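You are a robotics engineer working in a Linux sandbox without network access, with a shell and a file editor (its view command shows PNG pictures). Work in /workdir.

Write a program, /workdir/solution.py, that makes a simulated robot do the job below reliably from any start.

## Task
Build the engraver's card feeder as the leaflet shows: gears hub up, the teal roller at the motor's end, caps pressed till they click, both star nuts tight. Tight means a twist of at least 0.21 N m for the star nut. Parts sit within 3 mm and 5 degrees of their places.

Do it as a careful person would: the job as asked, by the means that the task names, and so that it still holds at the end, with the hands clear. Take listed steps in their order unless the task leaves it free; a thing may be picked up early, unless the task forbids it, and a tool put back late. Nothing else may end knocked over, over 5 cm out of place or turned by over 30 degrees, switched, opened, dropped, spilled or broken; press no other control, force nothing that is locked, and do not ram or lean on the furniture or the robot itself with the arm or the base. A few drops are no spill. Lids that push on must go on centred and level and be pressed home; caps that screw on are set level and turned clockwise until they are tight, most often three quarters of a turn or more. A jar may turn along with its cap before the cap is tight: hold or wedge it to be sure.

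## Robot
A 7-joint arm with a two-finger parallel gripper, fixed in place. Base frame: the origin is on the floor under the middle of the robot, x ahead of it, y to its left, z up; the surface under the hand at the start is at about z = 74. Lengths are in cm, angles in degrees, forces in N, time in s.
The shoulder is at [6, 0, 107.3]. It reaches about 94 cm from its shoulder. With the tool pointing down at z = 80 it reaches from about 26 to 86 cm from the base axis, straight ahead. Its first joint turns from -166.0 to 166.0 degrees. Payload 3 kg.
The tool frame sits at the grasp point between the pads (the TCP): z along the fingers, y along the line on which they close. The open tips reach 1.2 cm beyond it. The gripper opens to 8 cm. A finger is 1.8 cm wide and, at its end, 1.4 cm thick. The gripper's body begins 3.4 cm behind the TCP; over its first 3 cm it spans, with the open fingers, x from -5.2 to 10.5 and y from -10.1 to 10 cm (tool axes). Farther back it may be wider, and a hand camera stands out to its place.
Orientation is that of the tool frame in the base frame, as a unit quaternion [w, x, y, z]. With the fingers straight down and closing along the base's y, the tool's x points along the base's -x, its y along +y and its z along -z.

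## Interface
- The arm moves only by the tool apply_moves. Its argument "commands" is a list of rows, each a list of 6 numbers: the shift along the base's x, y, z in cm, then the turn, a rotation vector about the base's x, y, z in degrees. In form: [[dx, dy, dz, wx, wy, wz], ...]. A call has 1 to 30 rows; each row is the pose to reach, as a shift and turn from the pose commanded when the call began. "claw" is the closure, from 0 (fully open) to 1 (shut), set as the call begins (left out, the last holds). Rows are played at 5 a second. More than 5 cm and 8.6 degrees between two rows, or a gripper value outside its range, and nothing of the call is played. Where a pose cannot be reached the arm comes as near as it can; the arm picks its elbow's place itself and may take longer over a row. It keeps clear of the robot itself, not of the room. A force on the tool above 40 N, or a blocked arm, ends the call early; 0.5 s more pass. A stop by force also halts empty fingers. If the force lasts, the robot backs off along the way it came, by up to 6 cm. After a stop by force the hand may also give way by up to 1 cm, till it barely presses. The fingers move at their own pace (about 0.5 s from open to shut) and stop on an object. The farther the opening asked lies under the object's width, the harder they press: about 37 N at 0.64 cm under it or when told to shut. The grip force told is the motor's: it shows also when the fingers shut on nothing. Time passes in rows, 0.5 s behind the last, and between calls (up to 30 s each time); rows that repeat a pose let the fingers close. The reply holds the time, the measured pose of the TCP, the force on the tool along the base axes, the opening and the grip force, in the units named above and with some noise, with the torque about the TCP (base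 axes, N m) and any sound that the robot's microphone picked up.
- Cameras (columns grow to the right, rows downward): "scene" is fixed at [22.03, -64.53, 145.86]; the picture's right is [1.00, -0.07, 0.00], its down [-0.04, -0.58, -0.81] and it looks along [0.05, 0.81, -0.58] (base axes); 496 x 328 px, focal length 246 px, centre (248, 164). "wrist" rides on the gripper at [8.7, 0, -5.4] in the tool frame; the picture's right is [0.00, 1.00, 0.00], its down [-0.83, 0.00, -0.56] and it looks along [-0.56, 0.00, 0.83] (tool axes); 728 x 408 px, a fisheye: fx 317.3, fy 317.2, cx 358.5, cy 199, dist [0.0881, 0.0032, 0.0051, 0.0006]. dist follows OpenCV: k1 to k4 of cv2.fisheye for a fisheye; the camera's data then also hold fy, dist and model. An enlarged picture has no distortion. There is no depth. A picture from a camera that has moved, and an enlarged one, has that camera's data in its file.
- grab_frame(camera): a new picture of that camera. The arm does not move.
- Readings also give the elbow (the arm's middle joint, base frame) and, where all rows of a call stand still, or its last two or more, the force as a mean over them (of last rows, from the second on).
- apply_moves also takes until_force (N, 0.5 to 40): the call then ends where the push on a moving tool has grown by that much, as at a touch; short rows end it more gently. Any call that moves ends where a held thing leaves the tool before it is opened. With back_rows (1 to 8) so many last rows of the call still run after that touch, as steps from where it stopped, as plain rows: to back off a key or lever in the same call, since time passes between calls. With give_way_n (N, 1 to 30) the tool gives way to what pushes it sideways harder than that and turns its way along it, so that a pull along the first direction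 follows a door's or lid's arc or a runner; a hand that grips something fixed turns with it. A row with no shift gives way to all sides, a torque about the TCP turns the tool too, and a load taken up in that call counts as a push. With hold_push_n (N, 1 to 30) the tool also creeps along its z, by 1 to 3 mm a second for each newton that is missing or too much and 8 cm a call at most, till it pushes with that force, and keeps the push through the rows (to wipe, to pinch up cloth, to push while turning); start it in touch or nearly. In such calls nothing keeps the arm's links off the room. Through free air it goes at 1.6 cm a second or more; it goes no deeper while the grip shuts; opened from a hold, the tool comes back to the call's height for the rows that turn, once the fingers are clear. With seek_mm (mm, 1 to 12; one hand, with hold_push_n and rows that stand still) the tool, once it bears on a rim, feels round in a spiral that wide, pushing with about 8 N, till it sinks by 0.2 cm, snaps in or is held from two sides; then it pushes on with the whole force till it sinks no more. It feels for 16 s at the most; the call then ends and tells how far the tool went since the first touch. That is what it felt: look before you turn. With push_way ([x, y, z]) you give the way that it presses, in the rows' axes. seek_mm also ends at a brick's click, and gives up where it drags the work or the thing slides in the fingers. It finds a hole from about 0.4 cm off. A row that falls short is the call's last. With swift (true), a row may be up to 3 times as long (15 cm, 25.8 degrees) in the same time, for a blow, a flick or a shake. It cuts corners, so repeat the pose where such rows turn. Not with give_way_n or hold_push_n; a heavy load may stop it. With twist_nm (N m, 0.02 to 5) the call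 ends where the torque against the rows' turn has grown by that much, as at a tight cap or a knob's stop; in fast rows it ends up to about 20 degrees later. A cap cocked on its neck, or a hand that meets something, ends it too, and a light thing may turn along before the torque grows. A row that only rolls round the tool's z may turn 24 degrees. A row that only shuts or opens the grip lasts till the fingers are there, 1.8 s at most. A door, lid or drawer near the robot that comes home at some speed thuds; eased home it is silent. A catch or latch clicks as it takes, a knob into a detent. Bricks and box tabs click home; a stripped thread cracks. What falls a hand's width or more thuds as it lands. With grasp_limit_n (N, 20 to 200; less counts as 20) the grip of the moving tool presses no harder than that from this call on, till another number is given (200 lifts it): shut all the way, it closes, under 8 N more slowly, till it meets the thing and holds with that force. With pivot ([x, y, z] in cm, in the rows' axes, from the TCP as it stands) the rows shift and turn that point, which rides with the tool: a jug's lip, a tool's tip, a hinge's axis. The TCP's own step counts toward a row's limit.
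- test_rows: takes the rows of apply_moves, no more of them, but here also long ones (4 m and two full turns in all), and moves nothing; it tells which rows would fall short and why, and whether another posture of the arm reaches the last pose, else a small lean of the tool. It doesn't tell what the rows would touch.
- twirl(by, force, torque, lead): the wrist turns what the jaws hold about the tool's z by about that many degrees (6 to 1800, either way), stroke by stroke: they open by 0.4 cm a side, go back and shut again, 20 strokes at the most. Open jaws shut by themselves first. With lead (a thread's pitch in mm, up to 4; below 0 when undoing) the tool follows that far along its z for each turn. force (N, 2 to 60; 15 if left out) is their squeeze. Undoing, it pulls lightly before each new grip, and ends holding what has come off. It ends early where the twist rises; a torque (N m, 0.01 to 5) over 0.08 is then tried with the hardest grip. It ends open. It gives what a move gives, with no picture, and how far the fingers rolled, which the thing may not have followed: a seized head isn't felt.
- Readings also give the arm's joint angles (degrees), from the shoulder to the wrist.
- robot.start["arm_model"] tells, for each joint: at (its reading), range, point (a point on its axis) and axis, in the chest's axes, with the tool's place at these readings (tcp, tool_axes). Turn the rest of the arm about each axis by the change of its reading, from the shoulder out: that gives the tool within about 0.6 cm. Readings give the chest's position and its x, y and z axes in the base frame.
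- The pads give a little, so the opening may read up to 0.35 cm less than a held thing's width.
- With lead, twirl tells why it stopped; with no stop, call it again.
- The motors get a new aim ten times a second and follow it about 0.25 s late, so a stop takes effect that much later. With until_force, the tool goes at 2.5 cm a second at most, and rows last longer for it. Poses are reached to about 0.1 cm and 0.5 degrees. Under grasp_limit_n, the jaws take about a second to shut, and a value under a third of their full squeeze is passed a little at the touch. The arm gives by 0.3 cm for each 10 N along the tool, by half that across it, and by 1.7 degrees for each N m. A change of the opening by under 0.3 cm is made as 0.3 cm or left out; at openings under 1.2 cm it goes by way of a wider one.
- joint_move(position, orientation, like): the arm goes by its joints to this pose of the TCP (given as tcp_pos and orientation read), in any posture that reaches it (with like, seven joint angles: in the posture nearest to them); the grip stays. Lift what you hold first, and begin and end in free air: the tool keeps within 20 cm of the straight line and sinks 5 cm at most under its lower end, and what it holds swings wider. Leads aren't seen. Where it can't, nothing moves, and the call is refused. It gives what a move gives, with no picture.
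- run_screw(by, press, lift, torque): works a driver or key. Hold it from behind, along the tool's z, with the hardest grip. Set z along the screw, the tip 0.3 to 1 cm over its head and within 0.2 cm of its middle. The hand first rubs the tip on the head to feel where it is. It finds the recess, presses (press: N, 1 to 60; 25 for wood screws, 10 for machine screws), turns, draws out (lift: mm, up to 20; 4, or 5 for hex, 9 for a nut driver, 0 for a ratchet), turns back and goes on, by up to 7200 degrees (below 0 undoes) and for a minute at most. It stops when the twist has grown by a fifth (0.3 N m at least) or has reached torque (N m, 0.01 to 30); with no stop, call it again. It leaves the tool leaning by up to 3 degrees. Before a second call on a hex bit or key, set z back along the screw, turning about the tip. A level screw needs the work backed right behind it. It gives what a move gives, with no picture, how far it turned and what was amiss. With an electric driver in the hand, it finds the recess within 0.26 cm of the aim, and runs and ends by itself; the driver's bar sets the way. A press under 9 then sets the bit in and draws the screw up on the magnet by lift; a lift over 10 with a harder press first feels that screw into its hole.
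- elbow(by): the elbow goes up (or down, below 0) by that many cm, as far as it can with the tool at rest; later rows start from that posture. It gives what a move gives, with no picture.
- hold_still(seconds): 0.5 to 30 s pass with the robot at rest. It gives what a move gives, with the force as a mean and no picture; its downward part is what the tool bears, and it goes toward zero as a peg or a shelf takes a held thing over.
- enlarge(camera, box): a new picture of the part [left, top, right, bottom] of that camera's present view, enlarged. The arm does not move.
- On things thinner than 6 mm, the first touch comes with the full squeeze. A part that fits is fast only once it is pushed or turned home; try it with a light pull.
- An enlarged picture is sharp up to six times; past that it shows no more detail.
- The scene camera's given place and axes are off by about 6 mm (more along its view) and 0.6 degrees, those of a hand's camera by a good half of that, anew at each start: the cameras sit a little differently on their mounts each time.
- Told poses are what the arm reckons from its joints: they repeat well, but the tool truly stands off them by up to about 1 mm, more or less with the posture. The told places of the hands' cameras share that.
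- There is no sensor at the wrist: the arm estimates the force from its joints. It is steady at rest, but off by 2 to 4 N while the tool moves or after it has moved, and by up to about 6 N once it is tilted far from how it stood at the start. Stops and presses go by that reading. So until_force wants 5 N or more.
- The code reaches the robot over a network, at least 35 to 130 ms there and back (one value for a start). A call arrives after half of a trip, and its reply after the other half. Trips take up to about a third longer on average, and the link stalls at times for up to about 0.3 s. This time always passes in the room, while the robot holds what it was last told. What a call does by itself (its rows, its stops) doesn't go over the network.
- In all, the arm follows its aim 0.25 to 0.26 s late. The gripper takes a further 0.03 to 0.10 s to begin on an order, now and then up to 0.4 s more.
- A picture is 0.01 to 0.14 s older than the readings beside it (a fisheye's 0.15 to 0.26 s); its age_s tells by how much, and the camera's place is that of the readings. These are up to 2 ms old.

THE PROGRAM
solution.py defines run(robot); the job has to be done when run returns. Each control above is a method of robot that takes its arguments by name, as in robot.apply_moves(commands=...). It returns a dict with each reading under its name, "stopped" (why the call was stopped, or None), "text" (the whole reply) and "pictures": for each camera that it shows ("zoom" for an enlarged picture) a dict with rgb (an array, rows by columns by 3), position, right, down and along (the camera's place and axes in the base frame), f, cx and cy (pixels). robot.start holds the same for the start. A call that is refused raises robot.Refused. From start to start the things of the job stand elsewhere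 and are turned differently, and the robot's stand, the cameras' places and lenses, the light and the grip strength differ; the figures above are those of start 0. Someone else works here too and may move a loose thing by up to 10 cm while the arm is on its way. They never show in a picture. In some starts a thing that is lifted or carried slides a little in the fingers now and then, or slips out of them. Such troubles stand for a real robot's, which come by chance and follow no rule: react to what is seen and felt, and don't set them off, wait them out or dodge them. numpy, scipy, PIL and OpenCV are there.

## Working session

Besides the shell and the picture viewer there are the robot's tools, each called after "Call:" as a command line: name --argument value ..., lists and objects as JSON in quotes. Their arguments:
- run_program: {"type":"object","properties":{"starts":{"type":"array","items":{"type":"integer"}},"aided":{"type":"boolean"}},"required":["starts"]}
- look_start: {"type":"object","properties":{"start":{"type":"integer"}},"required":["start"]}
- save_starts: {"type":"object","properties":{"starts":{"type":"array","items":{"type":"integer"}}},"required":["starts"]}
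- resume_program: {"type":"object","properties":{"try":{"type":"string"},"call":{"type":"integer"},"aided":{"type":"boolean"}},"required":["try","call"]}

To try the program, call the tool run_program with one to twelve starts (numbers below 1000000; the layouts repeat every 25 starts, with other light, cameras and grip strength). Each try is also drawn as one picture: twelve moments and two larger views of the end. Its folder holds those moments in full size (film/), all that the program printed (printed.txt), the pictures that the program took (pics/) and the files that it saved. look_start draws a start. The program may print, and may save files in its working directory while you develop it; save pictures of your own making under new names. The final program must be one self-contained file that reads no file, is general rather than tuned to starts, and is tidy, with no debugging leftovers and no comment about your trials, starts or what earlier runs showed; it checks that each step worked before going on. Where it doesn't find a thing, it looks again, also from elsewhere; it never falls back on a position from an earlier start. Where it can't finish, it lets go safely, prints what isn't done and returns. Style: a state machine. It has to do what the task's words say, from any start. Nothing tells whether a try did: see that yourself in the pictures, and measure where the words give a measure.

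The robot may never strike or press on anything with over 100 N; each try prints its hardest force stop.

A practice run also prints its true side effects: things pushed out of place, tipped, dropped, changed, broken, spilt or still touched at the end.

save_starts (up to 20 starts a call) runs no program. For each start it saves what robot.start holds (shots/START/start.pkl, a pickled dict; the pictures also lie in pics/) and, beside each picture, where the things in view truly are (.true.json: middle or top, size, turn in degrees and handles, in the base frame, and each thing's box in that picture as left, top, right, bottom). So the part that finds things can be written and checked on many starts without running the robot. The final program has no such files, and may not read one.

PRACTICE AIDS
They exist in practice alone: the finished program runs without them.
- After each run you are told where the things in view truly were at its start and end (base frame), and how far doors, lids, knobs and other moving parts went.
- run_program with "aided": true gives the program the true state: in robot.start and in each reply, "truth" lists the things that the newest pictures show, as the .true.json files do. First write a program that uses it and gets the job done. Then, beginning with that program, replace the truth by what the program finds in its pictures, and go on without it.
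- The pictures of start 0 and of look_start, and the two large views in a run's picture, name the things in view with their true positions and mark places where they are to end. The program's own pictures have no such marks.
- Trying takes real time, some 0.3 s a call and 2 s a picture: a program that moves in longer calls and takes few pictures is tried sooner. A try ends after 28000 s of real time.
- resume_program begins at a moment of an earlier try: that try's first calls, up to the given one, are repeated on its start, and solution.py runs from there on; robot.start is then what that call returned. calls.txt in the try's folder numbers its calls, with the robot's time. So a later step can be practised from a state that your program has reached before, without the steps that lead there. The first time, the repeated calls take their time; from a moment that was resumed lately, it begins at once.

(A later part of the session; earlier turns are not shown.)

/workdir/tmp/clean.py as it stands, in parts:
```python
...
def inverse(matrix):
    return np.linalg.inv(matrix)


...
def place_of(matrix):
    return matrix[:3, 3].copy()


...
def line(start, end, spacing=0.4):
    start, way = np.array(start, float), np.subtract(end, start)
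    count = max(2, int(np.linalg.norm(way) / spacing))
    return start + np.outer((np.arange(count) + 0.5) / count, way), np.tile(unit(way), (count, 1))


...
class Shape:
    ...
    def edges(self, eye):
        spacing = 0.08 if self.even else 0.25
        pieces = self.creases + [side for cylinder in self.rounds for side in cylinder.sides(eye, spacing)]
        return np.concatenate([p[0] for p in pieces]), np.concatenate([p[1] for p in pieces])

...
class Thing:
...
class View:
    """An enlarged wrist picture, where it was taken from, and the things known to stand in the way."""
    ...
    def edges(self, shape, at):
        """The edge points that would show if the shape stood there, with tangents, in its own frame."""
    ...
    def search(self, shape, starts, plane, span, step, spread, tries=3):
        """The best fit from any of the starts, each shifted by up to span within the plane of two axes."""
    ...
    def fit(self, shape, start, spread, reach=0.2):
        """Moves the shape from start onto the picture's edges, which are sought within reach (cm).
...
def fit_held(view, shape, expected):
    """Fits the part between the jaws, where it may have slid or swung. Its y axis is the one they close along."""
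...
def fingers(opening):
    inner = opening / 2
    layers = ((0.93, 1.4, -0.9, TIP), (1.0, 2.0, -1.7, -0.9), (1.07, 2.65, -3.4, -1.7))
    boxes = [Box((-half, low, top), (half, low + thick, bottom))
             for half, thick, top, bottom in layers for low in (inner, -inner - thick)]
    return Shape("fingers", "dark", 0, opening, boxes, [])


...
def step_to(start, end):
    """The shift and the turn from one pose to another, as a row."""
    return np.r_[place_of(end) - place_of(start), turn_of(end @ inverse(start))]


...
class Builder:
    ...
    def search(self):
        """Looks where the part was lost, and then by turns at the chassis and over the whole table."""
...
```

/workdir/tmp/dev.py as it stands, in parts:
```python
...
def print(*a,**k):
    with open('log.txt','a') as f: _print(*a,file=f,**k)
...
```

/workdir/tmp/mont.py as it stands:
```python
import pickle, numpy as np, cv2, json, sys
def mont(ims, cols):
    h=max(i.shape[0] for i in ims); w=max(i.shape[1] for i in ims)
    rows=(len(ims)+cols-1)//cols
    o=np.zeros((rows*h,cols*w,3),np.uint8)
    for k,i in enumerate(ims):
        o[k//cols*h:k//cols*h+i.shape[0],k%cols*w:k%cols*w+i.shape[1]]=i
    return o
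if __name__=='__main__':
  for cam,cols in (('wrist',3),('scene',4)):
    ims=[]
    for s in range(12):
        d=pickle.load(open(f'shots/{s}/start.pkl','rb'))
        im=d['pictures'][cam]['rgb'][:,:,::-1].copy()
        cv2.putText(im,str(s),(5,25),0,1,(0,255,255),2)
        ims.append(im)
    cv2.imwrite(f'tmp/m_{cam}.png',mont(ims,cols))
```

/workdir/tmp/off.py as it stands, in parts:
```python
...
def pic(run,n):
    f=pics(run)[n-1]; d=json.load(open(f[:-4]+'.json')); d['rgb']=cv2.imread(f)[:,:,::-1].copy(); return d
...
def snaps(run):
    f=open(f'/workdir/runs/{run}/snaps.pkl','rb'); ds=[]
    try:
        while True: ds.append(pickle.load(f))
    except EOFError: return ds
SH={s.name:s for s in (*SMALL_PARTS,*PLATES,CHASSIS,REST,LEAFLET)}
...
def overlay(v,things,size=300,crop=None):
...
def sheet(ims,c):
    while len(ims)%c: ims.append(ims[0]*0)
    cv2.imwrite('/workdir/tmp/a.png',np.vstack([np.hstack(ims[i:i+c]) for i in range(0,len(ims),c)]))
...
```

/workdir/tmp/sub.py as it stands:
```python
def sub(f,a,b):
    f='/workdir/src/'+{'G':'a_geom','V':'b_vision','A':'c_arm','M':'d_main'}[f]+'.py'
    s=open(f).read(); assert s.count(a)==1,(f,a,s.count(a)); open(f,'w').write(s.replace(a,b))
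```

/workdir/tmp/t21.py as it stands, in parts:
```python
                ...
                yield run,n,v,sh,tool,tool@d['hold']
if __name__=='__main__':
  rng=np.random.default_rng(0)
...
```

View /workdir/tmp/a.png

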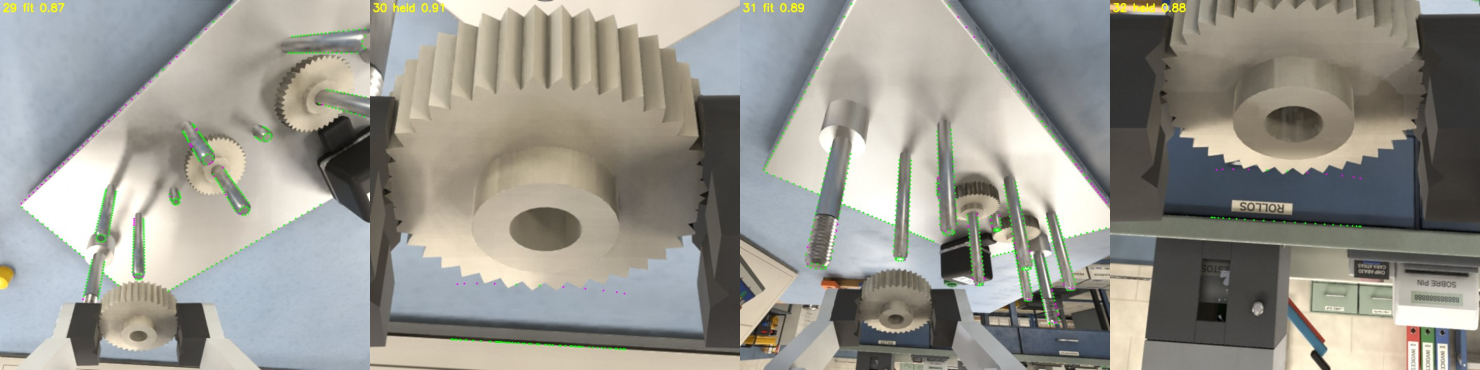

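```bash
cd /workdir/tmp && cat > e42.py <<'P'
from sub import sub
sub('V','''        at, score = start, 0.0
''','''        at, score, fewest = start, 0.0, self.fewest_edges(shape, start)
''')
sub('V','''            if len(points) < 20:
''','''            if len(points) < fewest:
''')
sub('V','''    def normals(self, at''','''    def fewest_edges(self, shape, near):
        """How many edge points a fit near this pose has to rest on. A small remnant would fit any line."""
        return max(20, 0.6 * len(self.edges(shape, near)[0]))

    def normals(self, at''')
sub('V','''            best = max(best, slid, view.fit(shape, slid.pose, spread, 0.3), key=lambda thing: thing.score)
''','''            for fit in (slid, view.fit(shape, slid.pose, spread, 0.3)):
                if fit.score > best.score and len(view.edges(shape, fit.pose)[0]) >= view.fewest_edges(shape, expected):
                    best = fit
''')
P
python3 e42.py && cat > t42.py <<'P'
from off import *
import re,collections
def held_cases(run):
    L=open(f'/workdir/runs/{run}/log.txt').read().split('\n'); D=snaps(run)
    for l in L:
        m=re.search(r'v(\d+) held (.*?) ([\d.]+) \[.*lean ([\d.]+) local \[(.*?)\] exp \[(.*?)\]',l)
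        if not m: continue
        n=int(m[1]); d=[d for d in D if d['n']<n][-1]
        if d['state']!='ALIGN': continue
        w=float(re.findall(r' w([\d.]+) g','\n'.join(L[:L.index(l)]))[-1])
        v=View(pic(run,n),d['err']); tool=v.told@inverse(d['mount']); v.screens=[Thing(fingers(round(w,1)),tool)]
        yield n,SH[m[2]],v,tool,d['hold'],float(m[3]),np.array(m[5].split(),float)
if __name__=='__main__':
    ims=[]; sc=collections.defaultdict(list)
    for run in sorted(f.split('/')[-1] for f in glob.glob('/workdir/runs/043_*')+glob.glob('/workdir/runs/037_*')):
        for n,sh,v,tool,hold,score,local in held_cases(run):
            f=fit_held(v,sh,tool@hold); loc=inverse(tool)@f.pose; sc[sh.name].append(f.score)
            st=step_to(hold,loc)
            if np.linalg.norm(place_of(loc)-local)>.03 or np.linalg.norm(st[:3])>.22 or f.score<.7:
                print(run,n,sh.name,score,round(f.score,2),st.round(2)); ims.append(overlay(v,[f],250))
    print({k:(len(x),np.percentile(x,[0,10,50]).round(2).tolist()) for k,x in sc.items()}); sheet(ims[:18],6)
P
time python3 t42.py
```

```text
037_start126 20 drive gear 0.89 0.89 [-0.01  0.03 -0.03  0.05 -0.16 -0.  ]
037_start126 24 drive gear 0.9 0.9 [ 0.02  0.03 -0.04  0.04 -0.07  0.  ]
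037_start126 28 drive gear 0.88 0.87 [ 0.03  0.03 -0.05  0.09 -0.2  -0.  ]
037_start126 32 idler gear 0.88 0.88 [ 0.02  0.03 -0.07  0.04 -0.03 -0.  ]
037_start126 36 idler gear 0.8 0.8 [-0.    0.03 -0.05  0.09 -0.08  0.  ]
037_start126 41 deck 0.97 0.97 [ 0.    0.01 -0.03  0.02 -0.12 -0.12]
037_start126 45 drive roller 0.87 0.9 [ 0.01  0.03 -0.05  0.18 -0.04 -0.  ]
037_start126 49 drive roller 0.92 0.89 [ 0.04  0.03 -0.03  0.08  0.09 -0.  ]
037_start126 56 drive roller 0.82 0.84 [ 0.04  0.03 -0.06  0.04 -0.05 -0.  ]
037_start126 60 spacer sleeve 0.98 0.98 [ 0.07  0.03 -0.04  0.04  0.09  0.  ]
037_start126 64 spacer sleeve 0.96 0.96 [ 0.04  0.03 -0.05  0.07  0.02  0.  ]
037_start126 68 teal roller 0.98 0.97 [ 0.05  0.02 -0.04  0.14 -0.11 -0.  ]
037_start126 72 red roller 0.94 0.94 [ 0.03  0.03 -0.09  0.06  0.    0.  ]
037_start126 76 red roller 0.96 0.93 [ 0.04  0.03 -0.03  0.16 -0.11  0.  ]
037_start126 80 cap 0.81 0.81 [ 0.01  0.04 -0.03 -0.78  0.08  0.  ]
037_start126 85 cap 0.79 0.81 [-0.    0.03 -0.01 -0.21  0.15  0.01]
037_start126 90 cap 0.72 0.73 [ 0.06  0.03 -0.07  0.28 -0.01 -0.07]
037_start126 96 bearing bar 0.92 0.93 [ 0.   -0.01 -0.07  0.01 -0.01 -0.03]
037_start126 100 star nut 0.67 0.68 [ 0.01  0.03 -0.02  0.13 -0.12  0.2 ]
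037_start126 108 star nut 0.72 0.73 [-0.05  0.03 -0.04  0.06 -0.24  0.14]
037_start127 28 drive gear 0.91 0.91 [-0.02  0.03  0.01 -0.   -0.1  -0.  ]
037_start127 32 idler gear 0.89 0.88 [-0.01  0.03  0.06 -0.03 -0.16 -0.  ]
037_start127 36 idler gear 0.91 0.91 [-0.02  0.03  0.01 -0.03 -0.11 -0.  ]
037_start127 53 drive roller 0.87 0.83 [ 0.05  0.03 -0.04  0.21  0.05  0.  ]
037_start127 61 spacer sleeve 1.0 0.99 [ 0.03  0.03 -0.03  0.   -0.06 -0.  ]
037_start127 69 red roller 0.97 0.96 [ 0.02  0.03 -0.04 -0.11  0.01 -0.  ]
037_start127 73 red roller 0.96 0.95 [ 0.02  0.04 -0.07 -0.08 -0.23 -0.  ]
037_start127 77 cap 0.76 0.79 [ 0.    0.03  0.    0.06  0.12 -0.  ]
037_start127 95 bearing bar 0.93 0.93 [-0.02  0.02  0.03  0.05 -0.12 -0.01]
037_start128 20 drive gear 0.86 0.87 [-0.05 -0.01  0.06  0.54 -0.11 -0.  ]
037_start128 24 drive gear 0.79 0.79 [-0.03 -0.01  0.05 -0.2  -0.14 -0.  ]
037_start128 32 idler gear 0.85 0.85 [ 0.02 -0.01  0.03 -0.25 -0.02 -0.  ]
037_start128 49 drive roller 0.94 0.93 [ 0.02 -0.01  0.01 -0.14  0.17  0.  ]
037_start128 61 spacer sleeve 0.95 0.94 [ 0.02 -0.    0.01 -0.13  0.07 -0.  ]
037_start128 65 teal roller 0.95 0.97 [ 0.04 -0.    0.01 -0.2   0.13 -0.  ]
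037_start128 82 cap 0.71 0.79 [ 0.02 -0.02  0.02  1.3   0.02 -0.01]
037_start128 87 cap 0.84 0.81 [ 0.01 -0.01  0.04 -0.17 -0.05  0.02]
037_start128 103 star nut 0.83 0.84 [-0.02 -0.01  0.02 -0.06  0.03  0.29]
037_start129 20 drive gear 0.89 0.89 [-0.07  0.01  0.1   0.08 -0.03 -0.  ]
037_start129 28 drive gear 0.91 0.91 [-0.1   0.01  0.07  0.18 -0.15 -0.07]
037_start129 34 idler gear 0.86 0.86 [0.   0.01 0.04 0.03 0.08 0.  ]
037_start129 38 idler gear 0.88 0.88 [-0.08  0.01  0.03  0.1   0.05 -0.  ]
037_start129 43 deck 0.92 0.92 [ 0.   -0.02  0.05  0.02 -0.06  0.09]
037_start129 47 drive roller 0.94 0.93 [-0.01  0.01 -0.02  0.07  0.03 -0.  ]
037_start129 51 drive roller 0.9 0.94 [-0.03  0.01 -0.01  0.07  0.07 -0.  ]
037_start129 55 drive roller 0.93 0.93 [-0.03  0.01 -0.04  0.19  0.11  0.  ]
037_start129 63 spacer sleeve 0.94 0.97 [-0.02  0.01 -0.    0.06  0.06 -0.  ]
037_start129 67 teal roller 0.98 0.96 [-0.02  0.01  0.02 -0.    0.08  0.  ]
037_start129 71 red roller 0.94 0.94 [ 0.    0.01 -0.01  0.01  0.12 -0.  ]
037_start129 75 red roller 0.98 0.96 [-0.03  0.01 -0.01  0.09  0.14 -0.  ]
037_start129 84 cap 0.77 0.77 [-0.04  0.01 -0.03  0.09  0.23 -0.  ]
037_start129 102 cap 0.79 0.77 [ 0.01  0.01  0.02  0.1   0.29 -0.  ]
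037_start129 115 bearing bar 0.95 0.95 [-0.02 -0.02  0.05 -0.   -0.17 -0.02]
037_start129 119 star nut 0.84 0.85 [-0.08  0.01  0.02  0.13  0.06  0.17]
037_start131 20 drive gear 0.89 0.89 [-0.07 -0.02  0.07 -0.17  0.08  0.  ]
037_start131 24 drive gear 0.9 0.9 [-0.08 -0.02  0.08  0.09  0.07  0.  ]
037_start131 28 drive gear 0.86 0.85 [-0.08 -0.02  0.08  0.06  0.14  0.  ]
037_start131 38 idler gear 0.87 0.87 [-0.02 -0.02  0.09  0.16  0.08 -0.  ]
037_start131 43 deck 0.95 0.95 [-0.03 -0.04  0.03 -0.04 -0.2  -0.04]
037_start131 47 drive roller 0.95 0.91 [-0.04 -0.02 -0.03  0.08  0.15 -0.  ]
037_start131 51 drive roller 0.93 0.93 [-0.02 -0.02 -0.02  0.08  0.01 -0.  ]
037_start131 59 spacer sleeve 0.96 0.95 [-0.05 -0.02 -0.01  0.07  0.12 -0.  ]
037_start131 63 spacer sleeve 1.0 1.0 [-0.04 -0.02  0.04  0.29  0.05 -0.  ]
037_start131 67 teal roller 0.96 0.96 [-0.01 -0.02 -0.01 -0.    0.17  0.  ]
037_start131 71 red roller 0.97 0.96 [-0.09 -0.02 -0.02  0.27  0.15 -0.  ]
037_start131 79 cap 0.81 0.81 [-0.05 -0.02  0.05  0.12  0.12 -0.  ]
037_start131 84 cap 0.84 0.83 [-0.03 -0.02  0.03 -0.02  0.22 -0.  ]
037_start131 101 star nut 0.82 0.81 [-0.02 -0.02  0.    0.17  0.01  0.46]
037_start131 107 star nut 0.87 0.87 [-0.07 -0.02 -0.01  0.23  0.08 -0.18]
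037_start132 20 drive gear 0.89 0.89 [ 0.03  0.05  0.01  0.   -0.08  0.  ]
037_start132 27 drive gear 0.87 0.87 [ 0.02  0.05  0.   -0.15 -0.04 -0.  ]
037_start132 31 drive gear 0.86 0.87 [ 0.04  0.05  0.01 -0.23 -0.13  0.  ]
037_start132 39 idler gear 0.83 0.83 [-0.01  0.04  0.03 -0.02  0.01 -0.  ]
037_start132 44 deck 0.88 0.88 [-0.03  0.05  0.32 -0.17 -4.46  0.18]
037_start132 48 drive roller 0.9 0.87 [ 0.02  0.05 -0.02 -0.08  0.    0.  ]
037_start132 52 drive roller 0.89 0.84 [ 0.07  0.06 -0.01 -0.21  0.04  0.01]
037_start132 60 spacer sleeve 0.97 0.97 [ 0.09  0.05 -0.   -0.21 -0.02  0.  ]
037_start132 64 spacer sleeve 0.94 0.92 [ 0.08  0.05 -0.01 -0.18 -0.16  0.  ]
037_start132 72 red roller 0.95 0.92 [ 0.05  0.05 -0.03 -0.09 -0.04  0.  ]
037_start132 76 red roller 0.95 0.91 [ 0.07  0.05 -0.03 -0.3   0.03 -0.  ]
037_start132 90 cap 0.73 0.72 [ 0.2   0.04 -0.15 -0.13 -2.56  0.01]
037_start132 96 bearing bar 1.0 1.0 [-0.04  0.02  0.19  0.1  -2.61 -0.13]
037_start132 106 star nut 0.7 0.7 [ 0.01  0.05  0.02 -0.21 -0.15 -0.23]
037_start134 20 drive gear 0.88 0.88 [ 0.01  0.   -0.04  0.01 -0.04 -0.  ]
037_start134 28 drive gear 0.9 0.89 [-0.03 -0.   -0.   -0.04 -0.06 -0.  ]
037_start134 41 deck 0.92 0.92 [ 0.01 -0.02 -0.01  0.03 -0.06 -0.03]
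037_start134 45 drive roller 0.84 0.89 [ 0.02 -0.01 -0.06  0.08  0.08 -0.  ]
037_start134 53 drive roller 0.92 0.92 [-0.   -0.   -0.06  0.15  0.05 -0.  ]
037_start134 57 spacer sleeve 0.95 0.96 [ 0.01 -0.   -0.04  0.14 -0.01 -0.  ]
037_start134 61 spacer sleeve 0.93 0.93 [ 0.02 -0.01 -0.04  0.24 -0.04 -0.  ]
037_start134 65 teal roller 0.97 0.97 [ 0.06  0.   -0.07  0.05 -0.24  0.  ]
037_start134 69 red roller 0.95 0.96 [ 0.01 -0.   -0.04  0.03  0.04  0.  ]
037_start134 73 red roller 0.97 0.96 [ 0.03 -0.   -0.05 -0.   -0.05 -0.  ]
037_start134 77 cap 0.83 0.86 [-0.02 -0.    0.01  0.11  0.07  0.  ]
037_start134 82 cap 0.83 0.83 [-0.03 -0.01 -0.02  0.01  0.12  0.  ]
037_start134 87 cap 0.83 0.85 [ 0.01 -0.    0.1   0.02  0.04  0.  ]
037_start134 93 bearing bar 0.95 0.94 [ 0.   -0.   -0.01  0.11 -0.15  0.06]
037_start134 99 star nut 0.73 0.74 [ 0.02 -0.02 -0.01  0.1  -0.06  0.1 ]
037_start134 105 star nut 0.75 0.77 [ 0.01 -0.   -0.05 -0.16 -0.07 -0.31]
037_start135 20 drive gear 0.82 0.81 [-0.05 -0.    0.06 -0.06 -0.02 -0.  ]
037_start135 47 drive roller 0.9 0.91 [-0.02  0.   -0.02 -0.14  0.07 -0.  ]
037_start135 51 drive roller 0.86 0.86 [-0.   -0.   -0.03 -0.03  0.05  0.  ]
037_start135 59 spacer sleeve 0.99 0.99 [ 0.09 -0.    0.01 -0.01  0.13 -0.  ]
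037_start135 63 spacer sleeve 0.98 0.98 [-0.04 -0.01 -0.01 -0.    0.06 -0.  ]
037_start135 67 teal roller 0.94 0.92 [-0.02 -0.01 -0.   -0.06  0.18  0.  ]
037_start135 79 cap 0.83 0.82 [-0.05  0.    0.04 -0.11  0.11  0.  ]
037_start135 84 cap 0.86 0.87 [-0.04  0.    0.06 -0.16  0.31  0.  ]
037_start135 99 star nut 0.8 0.8 [-0.11 -0.   -0.01 -0.02 -0.08  0.27]
037_start136 24 drive gear 0.8 0.8 [-0.01  0.02  0.06  0.02 -0.26  0.  ]
037_start136 44 deck 0.91 0.91 [-0.02  0.01  0.03  0.04  0.09 -0.01]
037_start136 48 drive roller 0.91 0.91 [ 0.05  0.02  0.01  0.03 -0.02  0.  ]
037_start136 52 drive roller 0.9 0.9 [ 0.02  0.01 -0.01  0.01 -0.02 -0.  ]
037_start136 56 drive roller 0.92 0.92 [-0.    0.01  0.03  0.24  0.   -0.  ]
037_start136 64 spacer sleeve 1.0 1.0 [ 0.03  0.02  0.02  0.01 -0.07  0.  ]
037_start136 72 red roller 0.99 0.97 [ 0.01  0.02 -0.03 -0.03 -0.15  0.  ]
037_start136 76 red roller 0.96 0.97 [ 0.04  0.02 -0.02 -0.02 -0.05  0.  ]
037_start136 85 cap 0.89 0.88 [-0.05  0.02  0.02  0.19  0.11  0.  ]
037_start136 90 cap 0.81 0.79 [-0.04  0.02 -0.04  0.08 -0.25 -0.01]
037_start136 100 star nut 0.8 0.8 [-0.    0.02  0.03  0.04 -0.27  0.13]
037_start136 106 star nut 0.79 0.79 [-0.04  0.02  0.02 -0.15 -0.22 -0.  ]
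037_start138 20 drive gear 0.87 0.87 [-0.03  0.03  0.03  0.09 -0.09  0.  ]
037_start138 24 drive gear 0.92 0.91 [-0.03  0.03  0.04  0.07 -0.19 -0.  ]
037_start138 28 drive gear 0.87 0.87 [-0.02  0.03  0.01  0.06 -0.02 -0.  ]
037_start138 32 idler gear 0.92 0.92 [-0.03  0.03  0.05  0.07 -0.03  0.  ]
037_start138 36 idler gear 0.91 0.91 [-0.06  0.04  0.03  0.11  0.   -0.  ]
037_start138 41 deck 0.96 0.96 [ 0.01 -0.01  0.01 -0.01  0.22 -0.  ]
037_start138 45 drive roller 0.89 0.88 [-0.03  0.03 -0.    0.13  0.04 -0.  ]
037_start138 54 drive roller 0.89 0.89 [-0.    0.03 -0.02  0.2   0.05  0.  ]
037_start138 62 spacer sleeve 0.99 0.99 [-0.01  0.03 -0.02  0.04  0.04  0.  ]
037_start138 66 teal roller 0.93 0.93 [-0.03  0.04  0.   -0.04  0.04 -0.  ]
037_start138 74 red roller 0.9 0.9 [-0.    0.03 -0.    0.03  0.07  0.  ]
037_start138 78 cap 0.81 0.81 [-0.02  0.03  0.01  0.04  0.28  0.  ]
037_start138 83 cap 0.74 0.74 [ 0.01  0.03 -0.02  0.09  0.05 -0.01]
037_start138 107 bearing bar 0.91 0.9 [ 0.02  0.01 -0.02 -0.01  0.2  -0.06]
037_start138 111 star nut 0.78 0.79 [-0.02  0.03 -0.01  0.01 -0.05  0.25]
037_start144 22 drive gear 0.77 0.77 [-0.02 -0.01  0.02 -0.07 -0.24 -0.01]
037_start144 26 drive gear 0.77 0.77 [-0.06 -0.01  0.01 -0.15 -0.28 -0.  ]
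037_start144 30 drive gear 0.76 0.76 [ 0.03 -0.01  0.05 -0.05 -0.22 -0.  ]
037_start144 38 idler gear 0.92 0.92 [-0.02 -0.01  0.01 -0.13 -0.22 -0.  ]
037_start144 43 deck 0.93 0.93 [-0.   -0.02  0.01  0.06  0.   -0.01]
037_start144 47 drive roller 0.94 0.94 [ 0.01 -0.01  0.   -0.03 -0.08  0.  ]
037_start144 55 drive roller 0.93 0.93 [ 0.01 -0.01 -0.02 -0.08 -0.07 -0.  ]
037_start144 59 spacer sleeve 1.0 1.0 [ 0.02 -0.01 -0.01 -0.11 -0.1   0.  ]
037_start144 63 spacer sleeve 1.0 1.0 [ 0.05 -0.01 -0.02 -0.01 -0.17  0.  ]
037_start144 67 teal roller 0.98 0.98 [-0.02 -0.01 -0.   -0.1  -0.18  0.  ]
037_start144 71 red roller 0.98 0.97 [ 0.03 -0.01 -0.02  0.06 -0.06  0.  ]
037_start144 75 red roller 0.97 0.97 [ 0.   -0.01 -0.   -0.13 -0.09 -0.  ]
037_start144 84 cap 0.79 0.81 [ 0.09 -0.01 -0.02 -0.15  0.02 -0.  ]
037_start144 89 cap 0.72 0.73 [ 0.05 -0.01 -0.06  0.07 -0.41 -0.04]
037_start144 98 bearing bar 0.91 0.91 [ 0.03 -0.03  0.01 -0.06 -0.05 -0.01]
037_start147 20 drive gear 0.94 0.94 [-0.04  0.   -0.   -0.1  -0.08  0.  ]
037_start147 24 drive gear 0.93 0.91 [ 0.02 -0.01  0.   -0.01 -0.03  0.  ]
037_start147 32 idler gear 0.88 0.88 [-0.02 -0.01 -0.02 -0.1  -0.06 -0.  ]
037_start147 36 idler gear 0.85 0.85 [ 0.03 -0.01 -0.04  0.01 -0.03 -0.  ]
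037_start147 41 deck 0.93 0.93 [ 0.02 -0.03  0.01  0.1   0.09  0.09]
037_start147 45 drive roller 0.87 0.87 [ 0.01 -0.   -0.01  0.03  0.19 -0.  ]
037_start147 49 drive roller 0.83 0.88 [ 0.    0.   -0.04 -0.11 -0.08  0.  ]
037_start147 53 drive roller 0.84 0.88 [ 0.01  0.   -0.03 -0.15 -0.02 -0.  ]
037_start147 57 spacer sleeve 0.85 0.93 [-0.   -0.01 -0.02  0.02  0.01 -0.  ]
037_start147 61 spacer sleeve 0.96 0.95 [ 0.02 -0.   -0.02 -0.1   0.12 -0.  ]
037_start147 65 teal roller 0.95 0.95 [-0.01 -0.01 -0.03  0.11 -0.04  0.  ]
037_start147 69 red roller 0.93 0.95 [ 0.01 -0.01 -0.04  0.07 -0.02  0.  ]
037_start147 73 red roller 0.97 0.98 [-0.01 -0.   -0.05 -0.2   0.03  0.  ]
037_start147 77 cap 0.85 0.86 [-0.   -0.01  0.01  0.05  0.1  -0.  ]
037_start147 84 cap 0.97 1.0 [ 0.01 -0.01  0.03  0.1   0.19  0.08]
037_start147 102 bearing bar 0.95 0.94 [ 0.03 -0.04 -0.02 -0.03  0.02  0.11]
037_start147 112 star nut 0.81 0.81 [-0.03 -0.01 -0.03 -0.01 -0.08 -0.24]
043_start164 20 drive gear 0.76 0.77 [-0.02 -0.03  0.05 -0.12 -0.09  0.  ]
043_start164 30 drive gear 0.91 0.9 [ 1.16 -0.03 -1.56 -2.86 29.02  0.83]
043_start164 32 drive gear 0.88 0.25 [ 0.14  0.06  0.45 -0.1  -4.5   0.32]
043_start164 41 drive gear 0.94 0.93 [-0.06 -0.03 -0.16 -0.02 -0.01 -0.01]
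043_start164 45 idler gear 0.82 0.83 [-0.08 -0.03  0.01 -0.13 -0.14  0.  ]
043_start164 49 idler gear 0.91 0.91 [-0.08 -0.03  0.02 -0.03 -0.09  0.  ]
043_start164 54 deck 0.88 0.89 [-0.05 -0.02 -0.01 -0.1  -0.03 -0.01]
043_start164 58 drive roller 0.92 0.93 [-0.   -0.04 -0.01  0.18  0.04 -0.  ]
043_start164 62 drive roller 0.9 0.9 [-0.05 -0.03 -0.01 -0.13 -0.07 -0.  ]
043_start164 66 drive roller 0.91 0.9 [-0.02 -0.03 -0.04 -0.09 -0.02  0.  ]
043_start164 70 spacer sleeve 0.98 0.98 [-0.04 -0.03  0.02 -0.11 -0.08 -0.  ]
043_start164 74 spacer sleeve 0.99 0.99 [ 0.   -0.03 -0.02  0.04 -0.07  0.  ]
043_start164 78 teal roller 0.99 0.98 [-0.03 -0.03 -0.03 -0.35  0.07  0.  ]
043_start164 82 red roller 0.98 0.97 [-0.04 -0.02 -0.04 -0.21  0.04 -0.  ]
043_start164 86 red roller 0.95 0.95 [-0.01 -0.03 -0.03 -0.19  0.06 -0.  ]
043_start164 90 cap 0.9 0.89 [-0.03 -0.03  0.   -0.15  0.03  0.  ]
043_start164 95 cap 0.89 0.95 [-0.03 -0.03  0.03 -0.22  0.27 -0.  ]
043_start164 100 cap 0.84 0.81 [-0.06 -0.03  0.02 -0.2   0.16  0.  ]
043_start164 106 bearing bar 0.91 0.91 [-0.05  0.01 -0.03 -0.02 -0.15 -0.04]
043_start164 110 star nut 0.81 0.81 [-0.02 -0.03 -0.03 -0.12  0.   -0.07]
043_start164 118 star nut 0.78 0.78 [-0.02 -0.03 -0.01 -0.16 -0.01  0.06]
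043_start175 24 drive gear 0.72 0.72 [-0.06  0.03  0.06 -0.08 -0.12 -0.  ]
043_start175 28 drive gear 0.82 0.82 [-0.02  0.03  0.06 -0.23 -0.26  0.  ]
043_start175 32 idler gear 0.87 0.87 [ 0.02  0.03  0.03 -0.06 -0.09  0.  ]
043_start175 41 deck 0.96 0.96 [ 0.01  0.03  0.05 -0.08 -0.07  0.14]
043_start175 49 drive roller 0.93 0.9 [ 0.01  0.03  0.03 -0.1   0.08 -0.  ]
043_start175 53 drive roller 0.91 0.91 [ 0.04  0.03  0.03 -0.12  0.11 -0.  ]
043_start175 57 spacer sleeve 1.0 1.0 [-0.    0.03  0.03  0.02 -0.02 -0.  ]
043_start175 61 spacer sleeve 0.99 1.0 [ 0.01  0.03 -0.06  0.1   0.12 -0.  ]
043_start175 69 red roller 0.99 0.98 [ 0.02  0.03  0.02 -0.15  0.05 -0.  ]
043_start175 77 cap 0.86 0.82 [ 0.02  0.03  0.03 -0.07  0.08 -0.  ]
043_start175 82 cap 0.84 0.81 [0.   0.02 0.05 0.71 0.07 0.02]
043_start175 87 cap 0.7 0.64 [ 0.07  0.03  0.01 -0.15 -0.43  0.06]
043_start175 93 bearing bar 0.91 0.91 [-0.01  0.05  0.02  0.   -0.06  0.02]
043_start175 103 star nut 0.85 0.84 [-0.    0.04  0.05 -0.12 -0.11 -0.26]
043_start176 20 drive gear 0.87 0.88 [ 0.    0.02  0.06  0.03  0.05 -0.  ]
043_start176 24 drive gear 0.92 0.92 [0.02 0.03 0.04 0.03 0.25 0.  ]
043_start176 32 idler gear 0.83 0.83 [ 0.03  0.03  0.04  0.08 -0.02  0.  ]
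043_start176 45 drive roller 0.86 0.85 [ 0.1   0.03  0.04  0.02  0.24 -0.  ]
043_start176 50 drive roller 0.91 0.9 [ 0.04  0.03  0.02 -0.05  0.28 -0.  ]
043_start176 58 drive roller 0.87 0.88 [ 0.01  0.03  0.    0.05  0.14 -0.  ]
043_start176 62 spacer sleeve 0.94 0.94 [-0.02  0.03 -0.01 -0.14  0.15  0.  ]
043_start176 66 spacer sleeve 0.99 0.99 [ 0.01  0.03 -0.01  0.    0.12 -0.  ]
043_start176 70 teal roller 0.93 0.97 [0.02 0.03 0.01 0.14 0.17 0.  ]
043_start176 78 red roller 0.98 0.97 [-0.01  0.03 -0.    0.09  0.03 -0.  ]
043_start176 82 cap 0.83 0.84 [0.06 0.03 0.04 0.04 0.05 0.  ]
043_start176 100 bearing bar 0.99 0.99 [0.05 0.02 0.02 0.01 0.17 0.02]
043_start176 112 star nut 0.8 0.81 [ 0.01  0.03  0.04 -0.18  0.1   0.13]
043_start177 20 drive gear 0.91 0.91 [-0.02 -0.01  0.01  0.12 -0.06  0.  ]
043_start177 24 drive gear 0.94 0.94 [-0.05 -0.02  0.01  0.01 -0.09 -0.  ]
043_start177 28 drive gear 0.92 0.92 [-0.03 -0.02  0.02  0.24 -0.07  0.  ]
043_start177 32 idler gear 0.86 0.86 [ 0.   -0.02  0.02  0.13 -0.04  0.  ]
043_start177 36 idler gear 0.87 0.87 [-0.04 -0.02  0.    0.03  0.04  0.  ]
043_start177 38 idler gear 0.9 0.9 [ 0.05 -0.02 -0.   -0.04 -0.02 -0.  ]
043_start177 43 deck 0.93 0.92 [ 0.   -0.05  0.02  0.21 -0.12 -0.06]
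043_start177 47 drive roller 0.92 1.0 [ 0.02 -0.02 -0.02  0.11 -0.04 -0.  ]
043_start177 55 drive roller 0.93 0.93 [ -0.1   -0.13   0.85   3.39 -11.15   0.27]
043_start177 59 spacer sleeve 0.94 0.96 [ 0.04 -0.03 -0.02  0.71  0.28 -0.  ]
043_start177 63 spacer sleeve 0.98 0.97 [-0.   -0.03 -0.02  0.21  0.08 -0.  ]
043_start177 67 teal roller 0.98 0.98 [ 0.01 -0.02 -0.01 -0.02  0.08  0.  ]
043_start177 71 red roller 0.97 0.97 [ 0.04 -0.02 -0.02  0.12  0.03 -0.  ]
043_start177 76 red roller 0.93 0.97 [-0.   -0.02 -0.02  0.14  0.03 -0.  ]
043_start177 80 cap 0.86 0.86 [-0.   -0.01 -0.01 -0.01  0.25  0.  ]
043_start177 85 cap 0.77 0.76 [ 0.03 -0.02 -0.01  0.02  0.18 -0.  ]
043_start177 92 cap 0.84 0.82 [ 0.   -0.02  0.01  0.13  0.04  0.  ]
043_start177 98 bearing bar 0.92 0.92 [ 0.07 -0.04 -0.02 -0.06 -0.11  0.03]
043_start177 104 star nut 0.8 0.81 [ 0.02 -0.02 -0.    0.12 -0.04  0.08]
043_start177 112 star nut 0.74 0.72 [ 0.01 -0.02 -0.01  0.27 -0.04 -0.23]
043_start178 20 drive gear 0.83 0.83 [-0.04  0.05  0.03  0.09 -0.08  0.  ]
043_start178 24 drive gear 0.79 0.79 [-0.    0.05  0.04  0.11 -0.18  0.  ]
043_start178 28 drive gear 0.84 0.84 [-0.04  0.05  0.03  0.02 -0.13 -0.  ]
043_start178 32 idler gear 0.91 0.89 [ 0.01  0.05  0.    0.12 -0.06 -0.  ]
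043_start178 36 idler gear 0.8 0.8 [ 0.    0.04  0.05  0.11 -0.04 -0.  ]
043_start178 41 deck 0.91 0.91 [ 0.03  0.    0.04  0.02 -0.01 -0.07]
043_start178 45 drive roller 0.94 0.88 [ 0.06  0.04 -0.02  0.12  0.06  0.  ]
043_start178 49 drive roller 0.85 0.76 [-0.01  0.05 -0.03  0.17  0.11 -0.  ]
043_start178 57 spacer sleeve 0.9 0.84 [0.06 0.05 0.   0.02 0.17 0.  ]
043_start178 65 teal roller 0.96 0.84 [ 0.02  0.05  0.01 -0.03  0.14  0.  ]
043_start178 69 red roller 0.9 0.81 [ 0.03  0.04 -0.    0.18  0.   -0.  ]
043_start178 73 red roller 0.94 0.83 [ 0.02  0.05 -0.01  0.15  0.25 -0.  ]
043_start178 77 cap 0.66 0.65 [ 0.05  0.05  0.04 -0.04  0.24 -0.  ]
043_start178 82 cap 0.75 0.62 [0.03 0.05 0.01 0.19 0.02 0.  ]
043_start178 87 cap 0.71 0.67 [-0.01  0.05  0.06  0.18  0.14 -0.05]
043_start178 93 bearing bar 0.89 0.91 [ 0.02  0.01  0.05  0.04 -0.    0.  ]
043_start178 97 star nut 0.82 0.77 [ 0.    0.05 -0.01  0.16  0.    0.61]
043_start178 103 star nut 0.83 0.8 [-0.05  0.05 -0.01  0.06 -0.04 -0.11]
043_start179 20 drive gear 0.9 0.9 [-0.02  0.01  0.07 -0.03  0.07  0.  ]
043_start179 24 drive gear 0.92 0.92 [-0.02  0.    0.06 -0.01  0.03  0.  ]
043_start179 28 drive gear 0.86 0.86 [-0.02  0.01  0.05 -0.04  0.07  0.02]
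043_start179 32 idler gear 0.85 0.85 [-0.02  0.01  0.06 -0.11  0.17  0.  ]
043_start179 36 idler gear 0.83 0.83 [ 0.    0.    0.08 -0.    0.03 -0.  ]
043_start179 41 deck 0.93 0.93 [ 0.03  0.02  0.04 -0.05  0.09 -0.12]
043_start179 45 drive roller 0.93 0.93 [ 0.04  0.01  0.04 -0.08  0.33 -0.  ]
043_start179 49 drive roller 0.94 0.95 [-0.01  0.01  0.01  0.05  0.18 -0.  ]
043_start179 53 drive roller 0.86 0.9 [ 0.    0.01 -0.01 -0.18  0.19 -0.  ]
043_start179 65 teal roller 0.96 0.97 [ 0.01  0.01  0.03 -0.08  0.03 -0.  ]
043_start179 69 red roller 0.97 0.98 [ 0.02  0.01  0.03 -0.11  0.04  0.  ]
043_start179 73 red roller 0.93 0.97 [-0.01  0.01  0.02  0.09  0.14 -0.  ]
043_start179 77 cap 0.81 0.8 [ 0.    0.01  0.07 -0.01  0.47 -0.  ]
043_start179 82 cap 0.81 0.8 [-0.03  0.    0.07  0.09  0.19 -0.  ]
043_start179 87 cap 0.79 0.82 [-0.02  0.01  0.05  0.08  0.45 -0.  ]
043_start179 93 bearing bar 0.91 0.92 [ 0.01 -0.    0.02 -0.03 -0.02  0.05]
043_start179 97 star nut 0.85 0.83 [ 0.    0.    0.05 -0.01  0.01 -0.12]
043_start180 20 drive gear 0.92 0.93 [-0.01 -0.01  0.01 -0.14 -0.06 -0.  ]
043_start180 24 drive gear 0.9 0.91 [ 0.02 -0.02  0.03 -0.09 -0.01  0.  ]
043_start180 28 drive gear 0.9 0.91 [-0.01 -0.02  0.04 -0.03 -0.07 -0.  ]
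043_start180 32 idler gear 0.89 0.89 [-0.03 -0.02  0.01 -0.05  0.06  0.  ]
043_start180 40 idler gear 0.88 0.88 [ 0.   -0.01  0.03 -0.03  0.07 -0.  ]
043_start180 45 deck 0.96 0.95 [ 0.01 -0.01  0.01 -0.02  0.08 -0.1 ]
043_start180 65 spacer sleeve 0.97 0.97 [ 0.05 -0.02  0.03  0.19  0.01 -0.  ]
043_start180 73 red roller 0.97 0.96 [ 0.03 -0.02  0.   -0.08  0.12  0.  ]
043_start180 77 red roller 0.97 0.98 [ 0.04 -0.01  0.01  0.    0.11 -0.  ]
043_start180 81 cap 0.96 0.93 [ 0.   -0.02  0.02  0.18  0.09 -0.  ]
043_start180 99 bearing bar 0.9 0.91 [ 0.   -0.02  0.01  0.   -0.03 -0.11]
043_start180 111 star nut 0.8 0.79 [ 0.01 -0.02  0.01 -0.1  -0.01  0.18]
043_start181 20 drive gear 0.72 0.72 [-0.01 -0.03  0.09 -0.17 -0.13 -0.  ]
043_start181 24 drive gear 0.82 0.83 [-0.   -0.03  0.03 -0.07 -0.02 -0.  ]
043_start181 28 drive gear 0.75 0.74 [-0.03 -0.03  0.05 -0.02 -0.14 -0.  ]
043_start181 32 idler gear 0.84 0.85 [-0.03 -0.03  0.05 -0.07 -0.06  0.  ]
043_start181 36 idler gear 0.85 0.85 [-0.03 -0.03  0.07 -0.05  0.02 -0.  ]
043_start181 45 drive roller 0.92 0.88 [-0.   -0.04 -0.02 -0.03  0.08 -0.  ]
043_start181 53 drive roller 0.94 0.88 [ 0.05 -0.03  0.03 -0.14  0.   -0.  ]
043_start181 57 spacer sleeve 0.91 0.89 [-0.02 -0.04  0.04  0.03  0.03  0.  ]
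043_start181 61 spacer sleeve 0.94 0.91 [ 0.01 -0.03 -0.   -0.02  0.04 -0.  ]
043_start181 65 teal roller 0.96 0.95 [ 0.03 -0.03 -0.02 -0.1  -0.07  0.  ]
043_start181 69 red roller 0.98 0.97 [ 0.02 -0.03 -0.08 -0.08  0.09 -0.  ]
043_start181 73 red roller 0.93 0.9 [ 0.02 -0.04  0.   -0.08 -0.05 -0.  ]
043_start181 77 cap 0.82 0.8 [-0.01 -0.03  0.05 -0.12  0.15  0.  ]
043_start181 87 cap 0.72 0.68 [ 0.01 -0.03  0.03 -0.07  0.12 -0.  ]
043_start181 93 bearing bar 0.92 0.93 [-0.   -0.04  0.05 -0.02 -0.1  -0.08]
043_start181 97 star nut 0.81 0.77 [ 0.01 -0.03  0.   -0.18  0.03  0.45]
043_start181 103 star nut 0.81 0.79 [ 0.02 -0.03  0.01 -0.22 -0.03 -0.25]
043_start182 24 drive gear 0.87 0.87 [ 0.01  0.01 -0.05 -0.22 -0.15 -0.  ]
043_start182 28 drive gear 0.82 0.82 [-0.    0.01  0.01 -0.03 -0.12 -0.  ]
043_start182 36 idler gear 0.9 0.9 [-0.03  0.01  0.02 -0.12 -0.14  0.  ]
043_start182 40 idler gear 0.84 0.84 [-0.01  0.01  0.02 -0.07 -0.05  0.  ]
043_start182 45 deck 0.94 0.94 [ 0.01  0.   -0.03 -0.01 -0.12  0.02]
043_start182 49 drive roller 0.89 0.92 [-0.04  0.    0.03  0.05  0.01  0.  ]
043_start182 57 drive roller 0.87 0.92 [ 0.01  0.   -0.05 -0.01  0.05 -0.  ]
043_start182 69 teal roller 0.92 0.93 [-0.01  0.01 -0.03 -0.13  0.06 -0.  ]
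043_start182 73 red roller 0.97 0.97 [ 0.02  0.01  0.   -0.13 -0.05  0.  ]
043_start182 77 red roller 0.96 0.97 [ 0.04  0.01 -0.02 -0.18 -0.05  0.  ]
043_start182 86 cap 0.81 0.8 [ 0.03  0.01 -0.02  0.01  0.06  0.  ]
043_start182 91 cap 0.82 0.83 [ 0.04  0.01 -0.02 -0.04  0.09  0.01]
043_start182 97 bearing bar 0.92 0.91 [-0.02  0.   -0.03  0.01 -0.01 -0.12]
043_start182 101 star nut 0.78 0.8 [ 0.01  0.01 -0.01 -0.13 -0.02  0.48]
043_start182 107 star nut 0.77 0.77 [-0.02  0.01  0.   -0.09 -0.11 -0.15]
043_start183 20 drive gear 0.8 0.81 [ 0.01 -0.02 -0.02  0.03 -0.04  0.  ]
043_start183 24 drive gear 0.87 0.87 [-0.04 -0.02  0.01 -0.1   0.04  0.  ]
043_start183 28 drive gear 0.88 0.88 [-0.07 -0.02  0.    0.56 -0.   -0.  ]
043_start183 32 idler gear 0.85 0.85 [-0.01 -0.02  0.   -0.11  0.17  0.  ]
043_start183 36 idler gear 0.84 0.83 [-0.03 -0.02  0.    0.08 -0.07  0.  ]
043_start183 47 drive roller 0.91 0.92 [-0.   -0.02 -0.07  0.09  0.17 -0.  ]
043_start183 51 drive roller 0.9 0.92 [ 0.05 -0.02 -0.04 -0.14  0.11  0.  ]
043_start183 55 drive roller 0.9 0.92 [ 0.04 -0.02 -0.07 -0.03  0.24 -0.  ]
043_start183 63 spacer sleeve 0.96 0.97 [ 0.02 -0.02 -0.02  0.04  0.1  -0.  ]
043_start183 67 teal roller 0.97 0.97 [ 0.02 -0.01 -0.03 -0.17  0.09  0.  ]
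043_start183 79 cap 0.84 0.84 [-0.02 -0.02  0.    0.14  0.2  -0.01]
043_start183 84 cap 0.83 0.85 [-0.04 -0.02  0.04  0.02  0.18  0.  ]
043_start183 89 cap 0.74 0.72 [ 0.01 -0.01 -0.01  0.01 -0.05 -0.  ]
043_start183 98 bearing bar 0.92 0.93 [ 0.04 -0.06 -0.01 -0.07 -0.04  0.01]
043_start183 102 star nut 0.79 0.79 [ 0.   -0.02 -0.   -0.01  0.12  0.63]
043_start184 20 drive gear 0.88 0.88 [-0.01  0.07  0.03 -0.    0.05 -0.  ]
043_start184 24 drive gear 0.9 0.9 [-0.    0.07  0.05 -0.07  0.02  0.  ]
043_start184 28 drive gear 0.9 0.9 [-0.05  0.07  0.04  0.03 -0.03 -0.  ]
043_start184 32 idler gear 0.85 0.85 [-0.05  0.07  0.05 -0.05 -0.05  0.  ]
043_start184 36 idler gear 0.88 0.88 [-0.04  0.07  0.03 -0.01 -0.07  0.  ]
043_start184 41 deck 0.94 0.95 [-0.03  0.07  0.03 -0.14  0.08 -0.04]
043_start184 45 drive roller 0.87 0.87 [ 0.01  0.07  0.   -0.07  0.11 -0.  ]
043_start184 50 drive roller 0.88 0.89 [ 0.    0.07  0.01 -0.02  0.08 -0.  ]
043_start184 54 drive roller 0.85 0.85 [ 0.02  0.07  0.02 -0.06  0.06  0.  ]
043_start184 58 spacer sleeve 0.96 0.88 [-0.02  0.07  0.05 -0.06  0.05  0.  ]
043_start184 62 spacer sleeve 0.95 0.85 [-0.    0.07  0.05 -0.07  0.11  0.  ]
043_start184 66 teal roller 0.97 0.92 [ 0.01  0.07 -0.03  0.01  0.02 -0.  ]
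043_start184 70 red roller 0.94 0.88 [ 0.01  0.07  0.03 -0.08 -0.03  0.  ]
043_start184 74 red roller 0.96 0.89 [-0.04  0.07 -0.04 -0.06  0.01 -0.  ]
043_start184 78 cap 0.78 0.71 [-0.02  0.07  0.05 -0.18  0.12  0.  ]
043_start184 83 cap 0.81 0.7 [-0.13  0.07  0.   -0.01  0.08 -0.  ]
043_start184 88 cap 0.8 0.71 [-0.05  0.07  0.05 -0.11  0.14 -0.  ]
043_start184 94 bearing bar 0.95 0.94 [-0.01  0.06  0.03 -0.02 -0.02  0.05]
043_start184 98 star nut 0.74 0.78 [-0.04  0.07  0.05 -0.15 -0.02  0.19]
043_start184 104 star nut 0.76 0.79 [-0.02  0.07  0.06 -0.08 -0.06 -0.09]
043_start185 20 drive gear 0.84 0.84 [-0.    0.05 -0.01 -0.12 -0.12 -0.01]
043_start185 24 drive gear 0.86 0.86 [-0.02  0.04 -0.   -0.15 -0.22 -0.  ]
043_start185 28 drive gear 0.92 0.92 [-0.01  0.05  0.01 -0.11 -0.08  0.  ]
043_start185 32 idler gear 0.9 0.91 [-0.01  0.04  0.01 -0.04 -0.23  0.  ]
043_start185 38 idler gear 0.89 0.9 [-0.01  0.05 -0.04 -0.15 -0.16  0.  ]
043_start185 43 deck 0.95 0.95 [-0.01 -0.01 -0.03  0.01 -0.04  0.08]
043_start185 47 drive roller 0.89 0.83 [ 0.    0.05 -0.05 -0.1   0.04  0.  ]
043_start185 51 drive roller 0.88 0.87 [ 0.01  0.05 -0.03 -0.06 -0.01 -0.  ]
043_start185 55 drive roller 0.98 0.91 [-0.04  0.04 -0.02  0.21 -0.   -0.  ]
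043_start185 59 spacer sleeve 0.98 0.96 [ 0.01  0.05 -0.03 -0.15 -0.06  0.  ]
043_start185 63 spacer sleeve 0.99 0.92 [ 0.01  0.04 -0.03 -0.02  0.01  0.  ]
043_start185 67 teal roller 0.94 0.89 [ 0.03  0.05 -0.04 -0.08 -0.06  0.  ]
043_start185 75 red roller 0.42 0.94 [ 0.06  0.05 -0.06 -0.18 -0.1   0.07]
043_start185 77 red roller 0.94 0.94 [ 0.06  0.05 -0.06 -0.19 -0.1   0.07]
043_start185 81 cap 0.8 0.76 [-0.05  0.04 -0.02  0.08  0.1   0.  ]
043_start185 91 cap 0.6 0.64 [ 0.13  0.05 -0.12 -0.28 -1.44  0.07]
043_start185 97 bearing bar 0.92 0.92 [-0.04  0.04 -0.06  0.02 -0.11  0.09]
043_start185 101 star nut 0.79 0.78 [-0.01  0.05 -0.02 -0.18 -0.1   0.15]
043_start185 109 star nut 0.85 0.82 [-0.    0.05  0.01 -0.05 -0.11 -0.57]
{'drive gear': (74, [0.25, 0.77, 0.87]), 'idler gear': (49, [0.79, 0.83, 0.86]), 'deck': (24, [0.88, 0.9, 0.93]), 'drive roller': (72, [0.76, 0.85, 0.9]), 'spacer sleeve': (48, [0.81, 0.89, 0.97]), 'teal roller': (24, [0.84, 0.91, 0.96]), 'red roller': (49, [0.81, 0.9, 0.96]), 'cap': (72, [0.62, 0.71, 0.81]), 'bearing bar': (24, [0.89, 0.91, 0.92]), 'star nut': (49, [0.68, 0.73, 0.79])}
real	2m27.810s
user	2m24.391s
sys	0m0.962s
```

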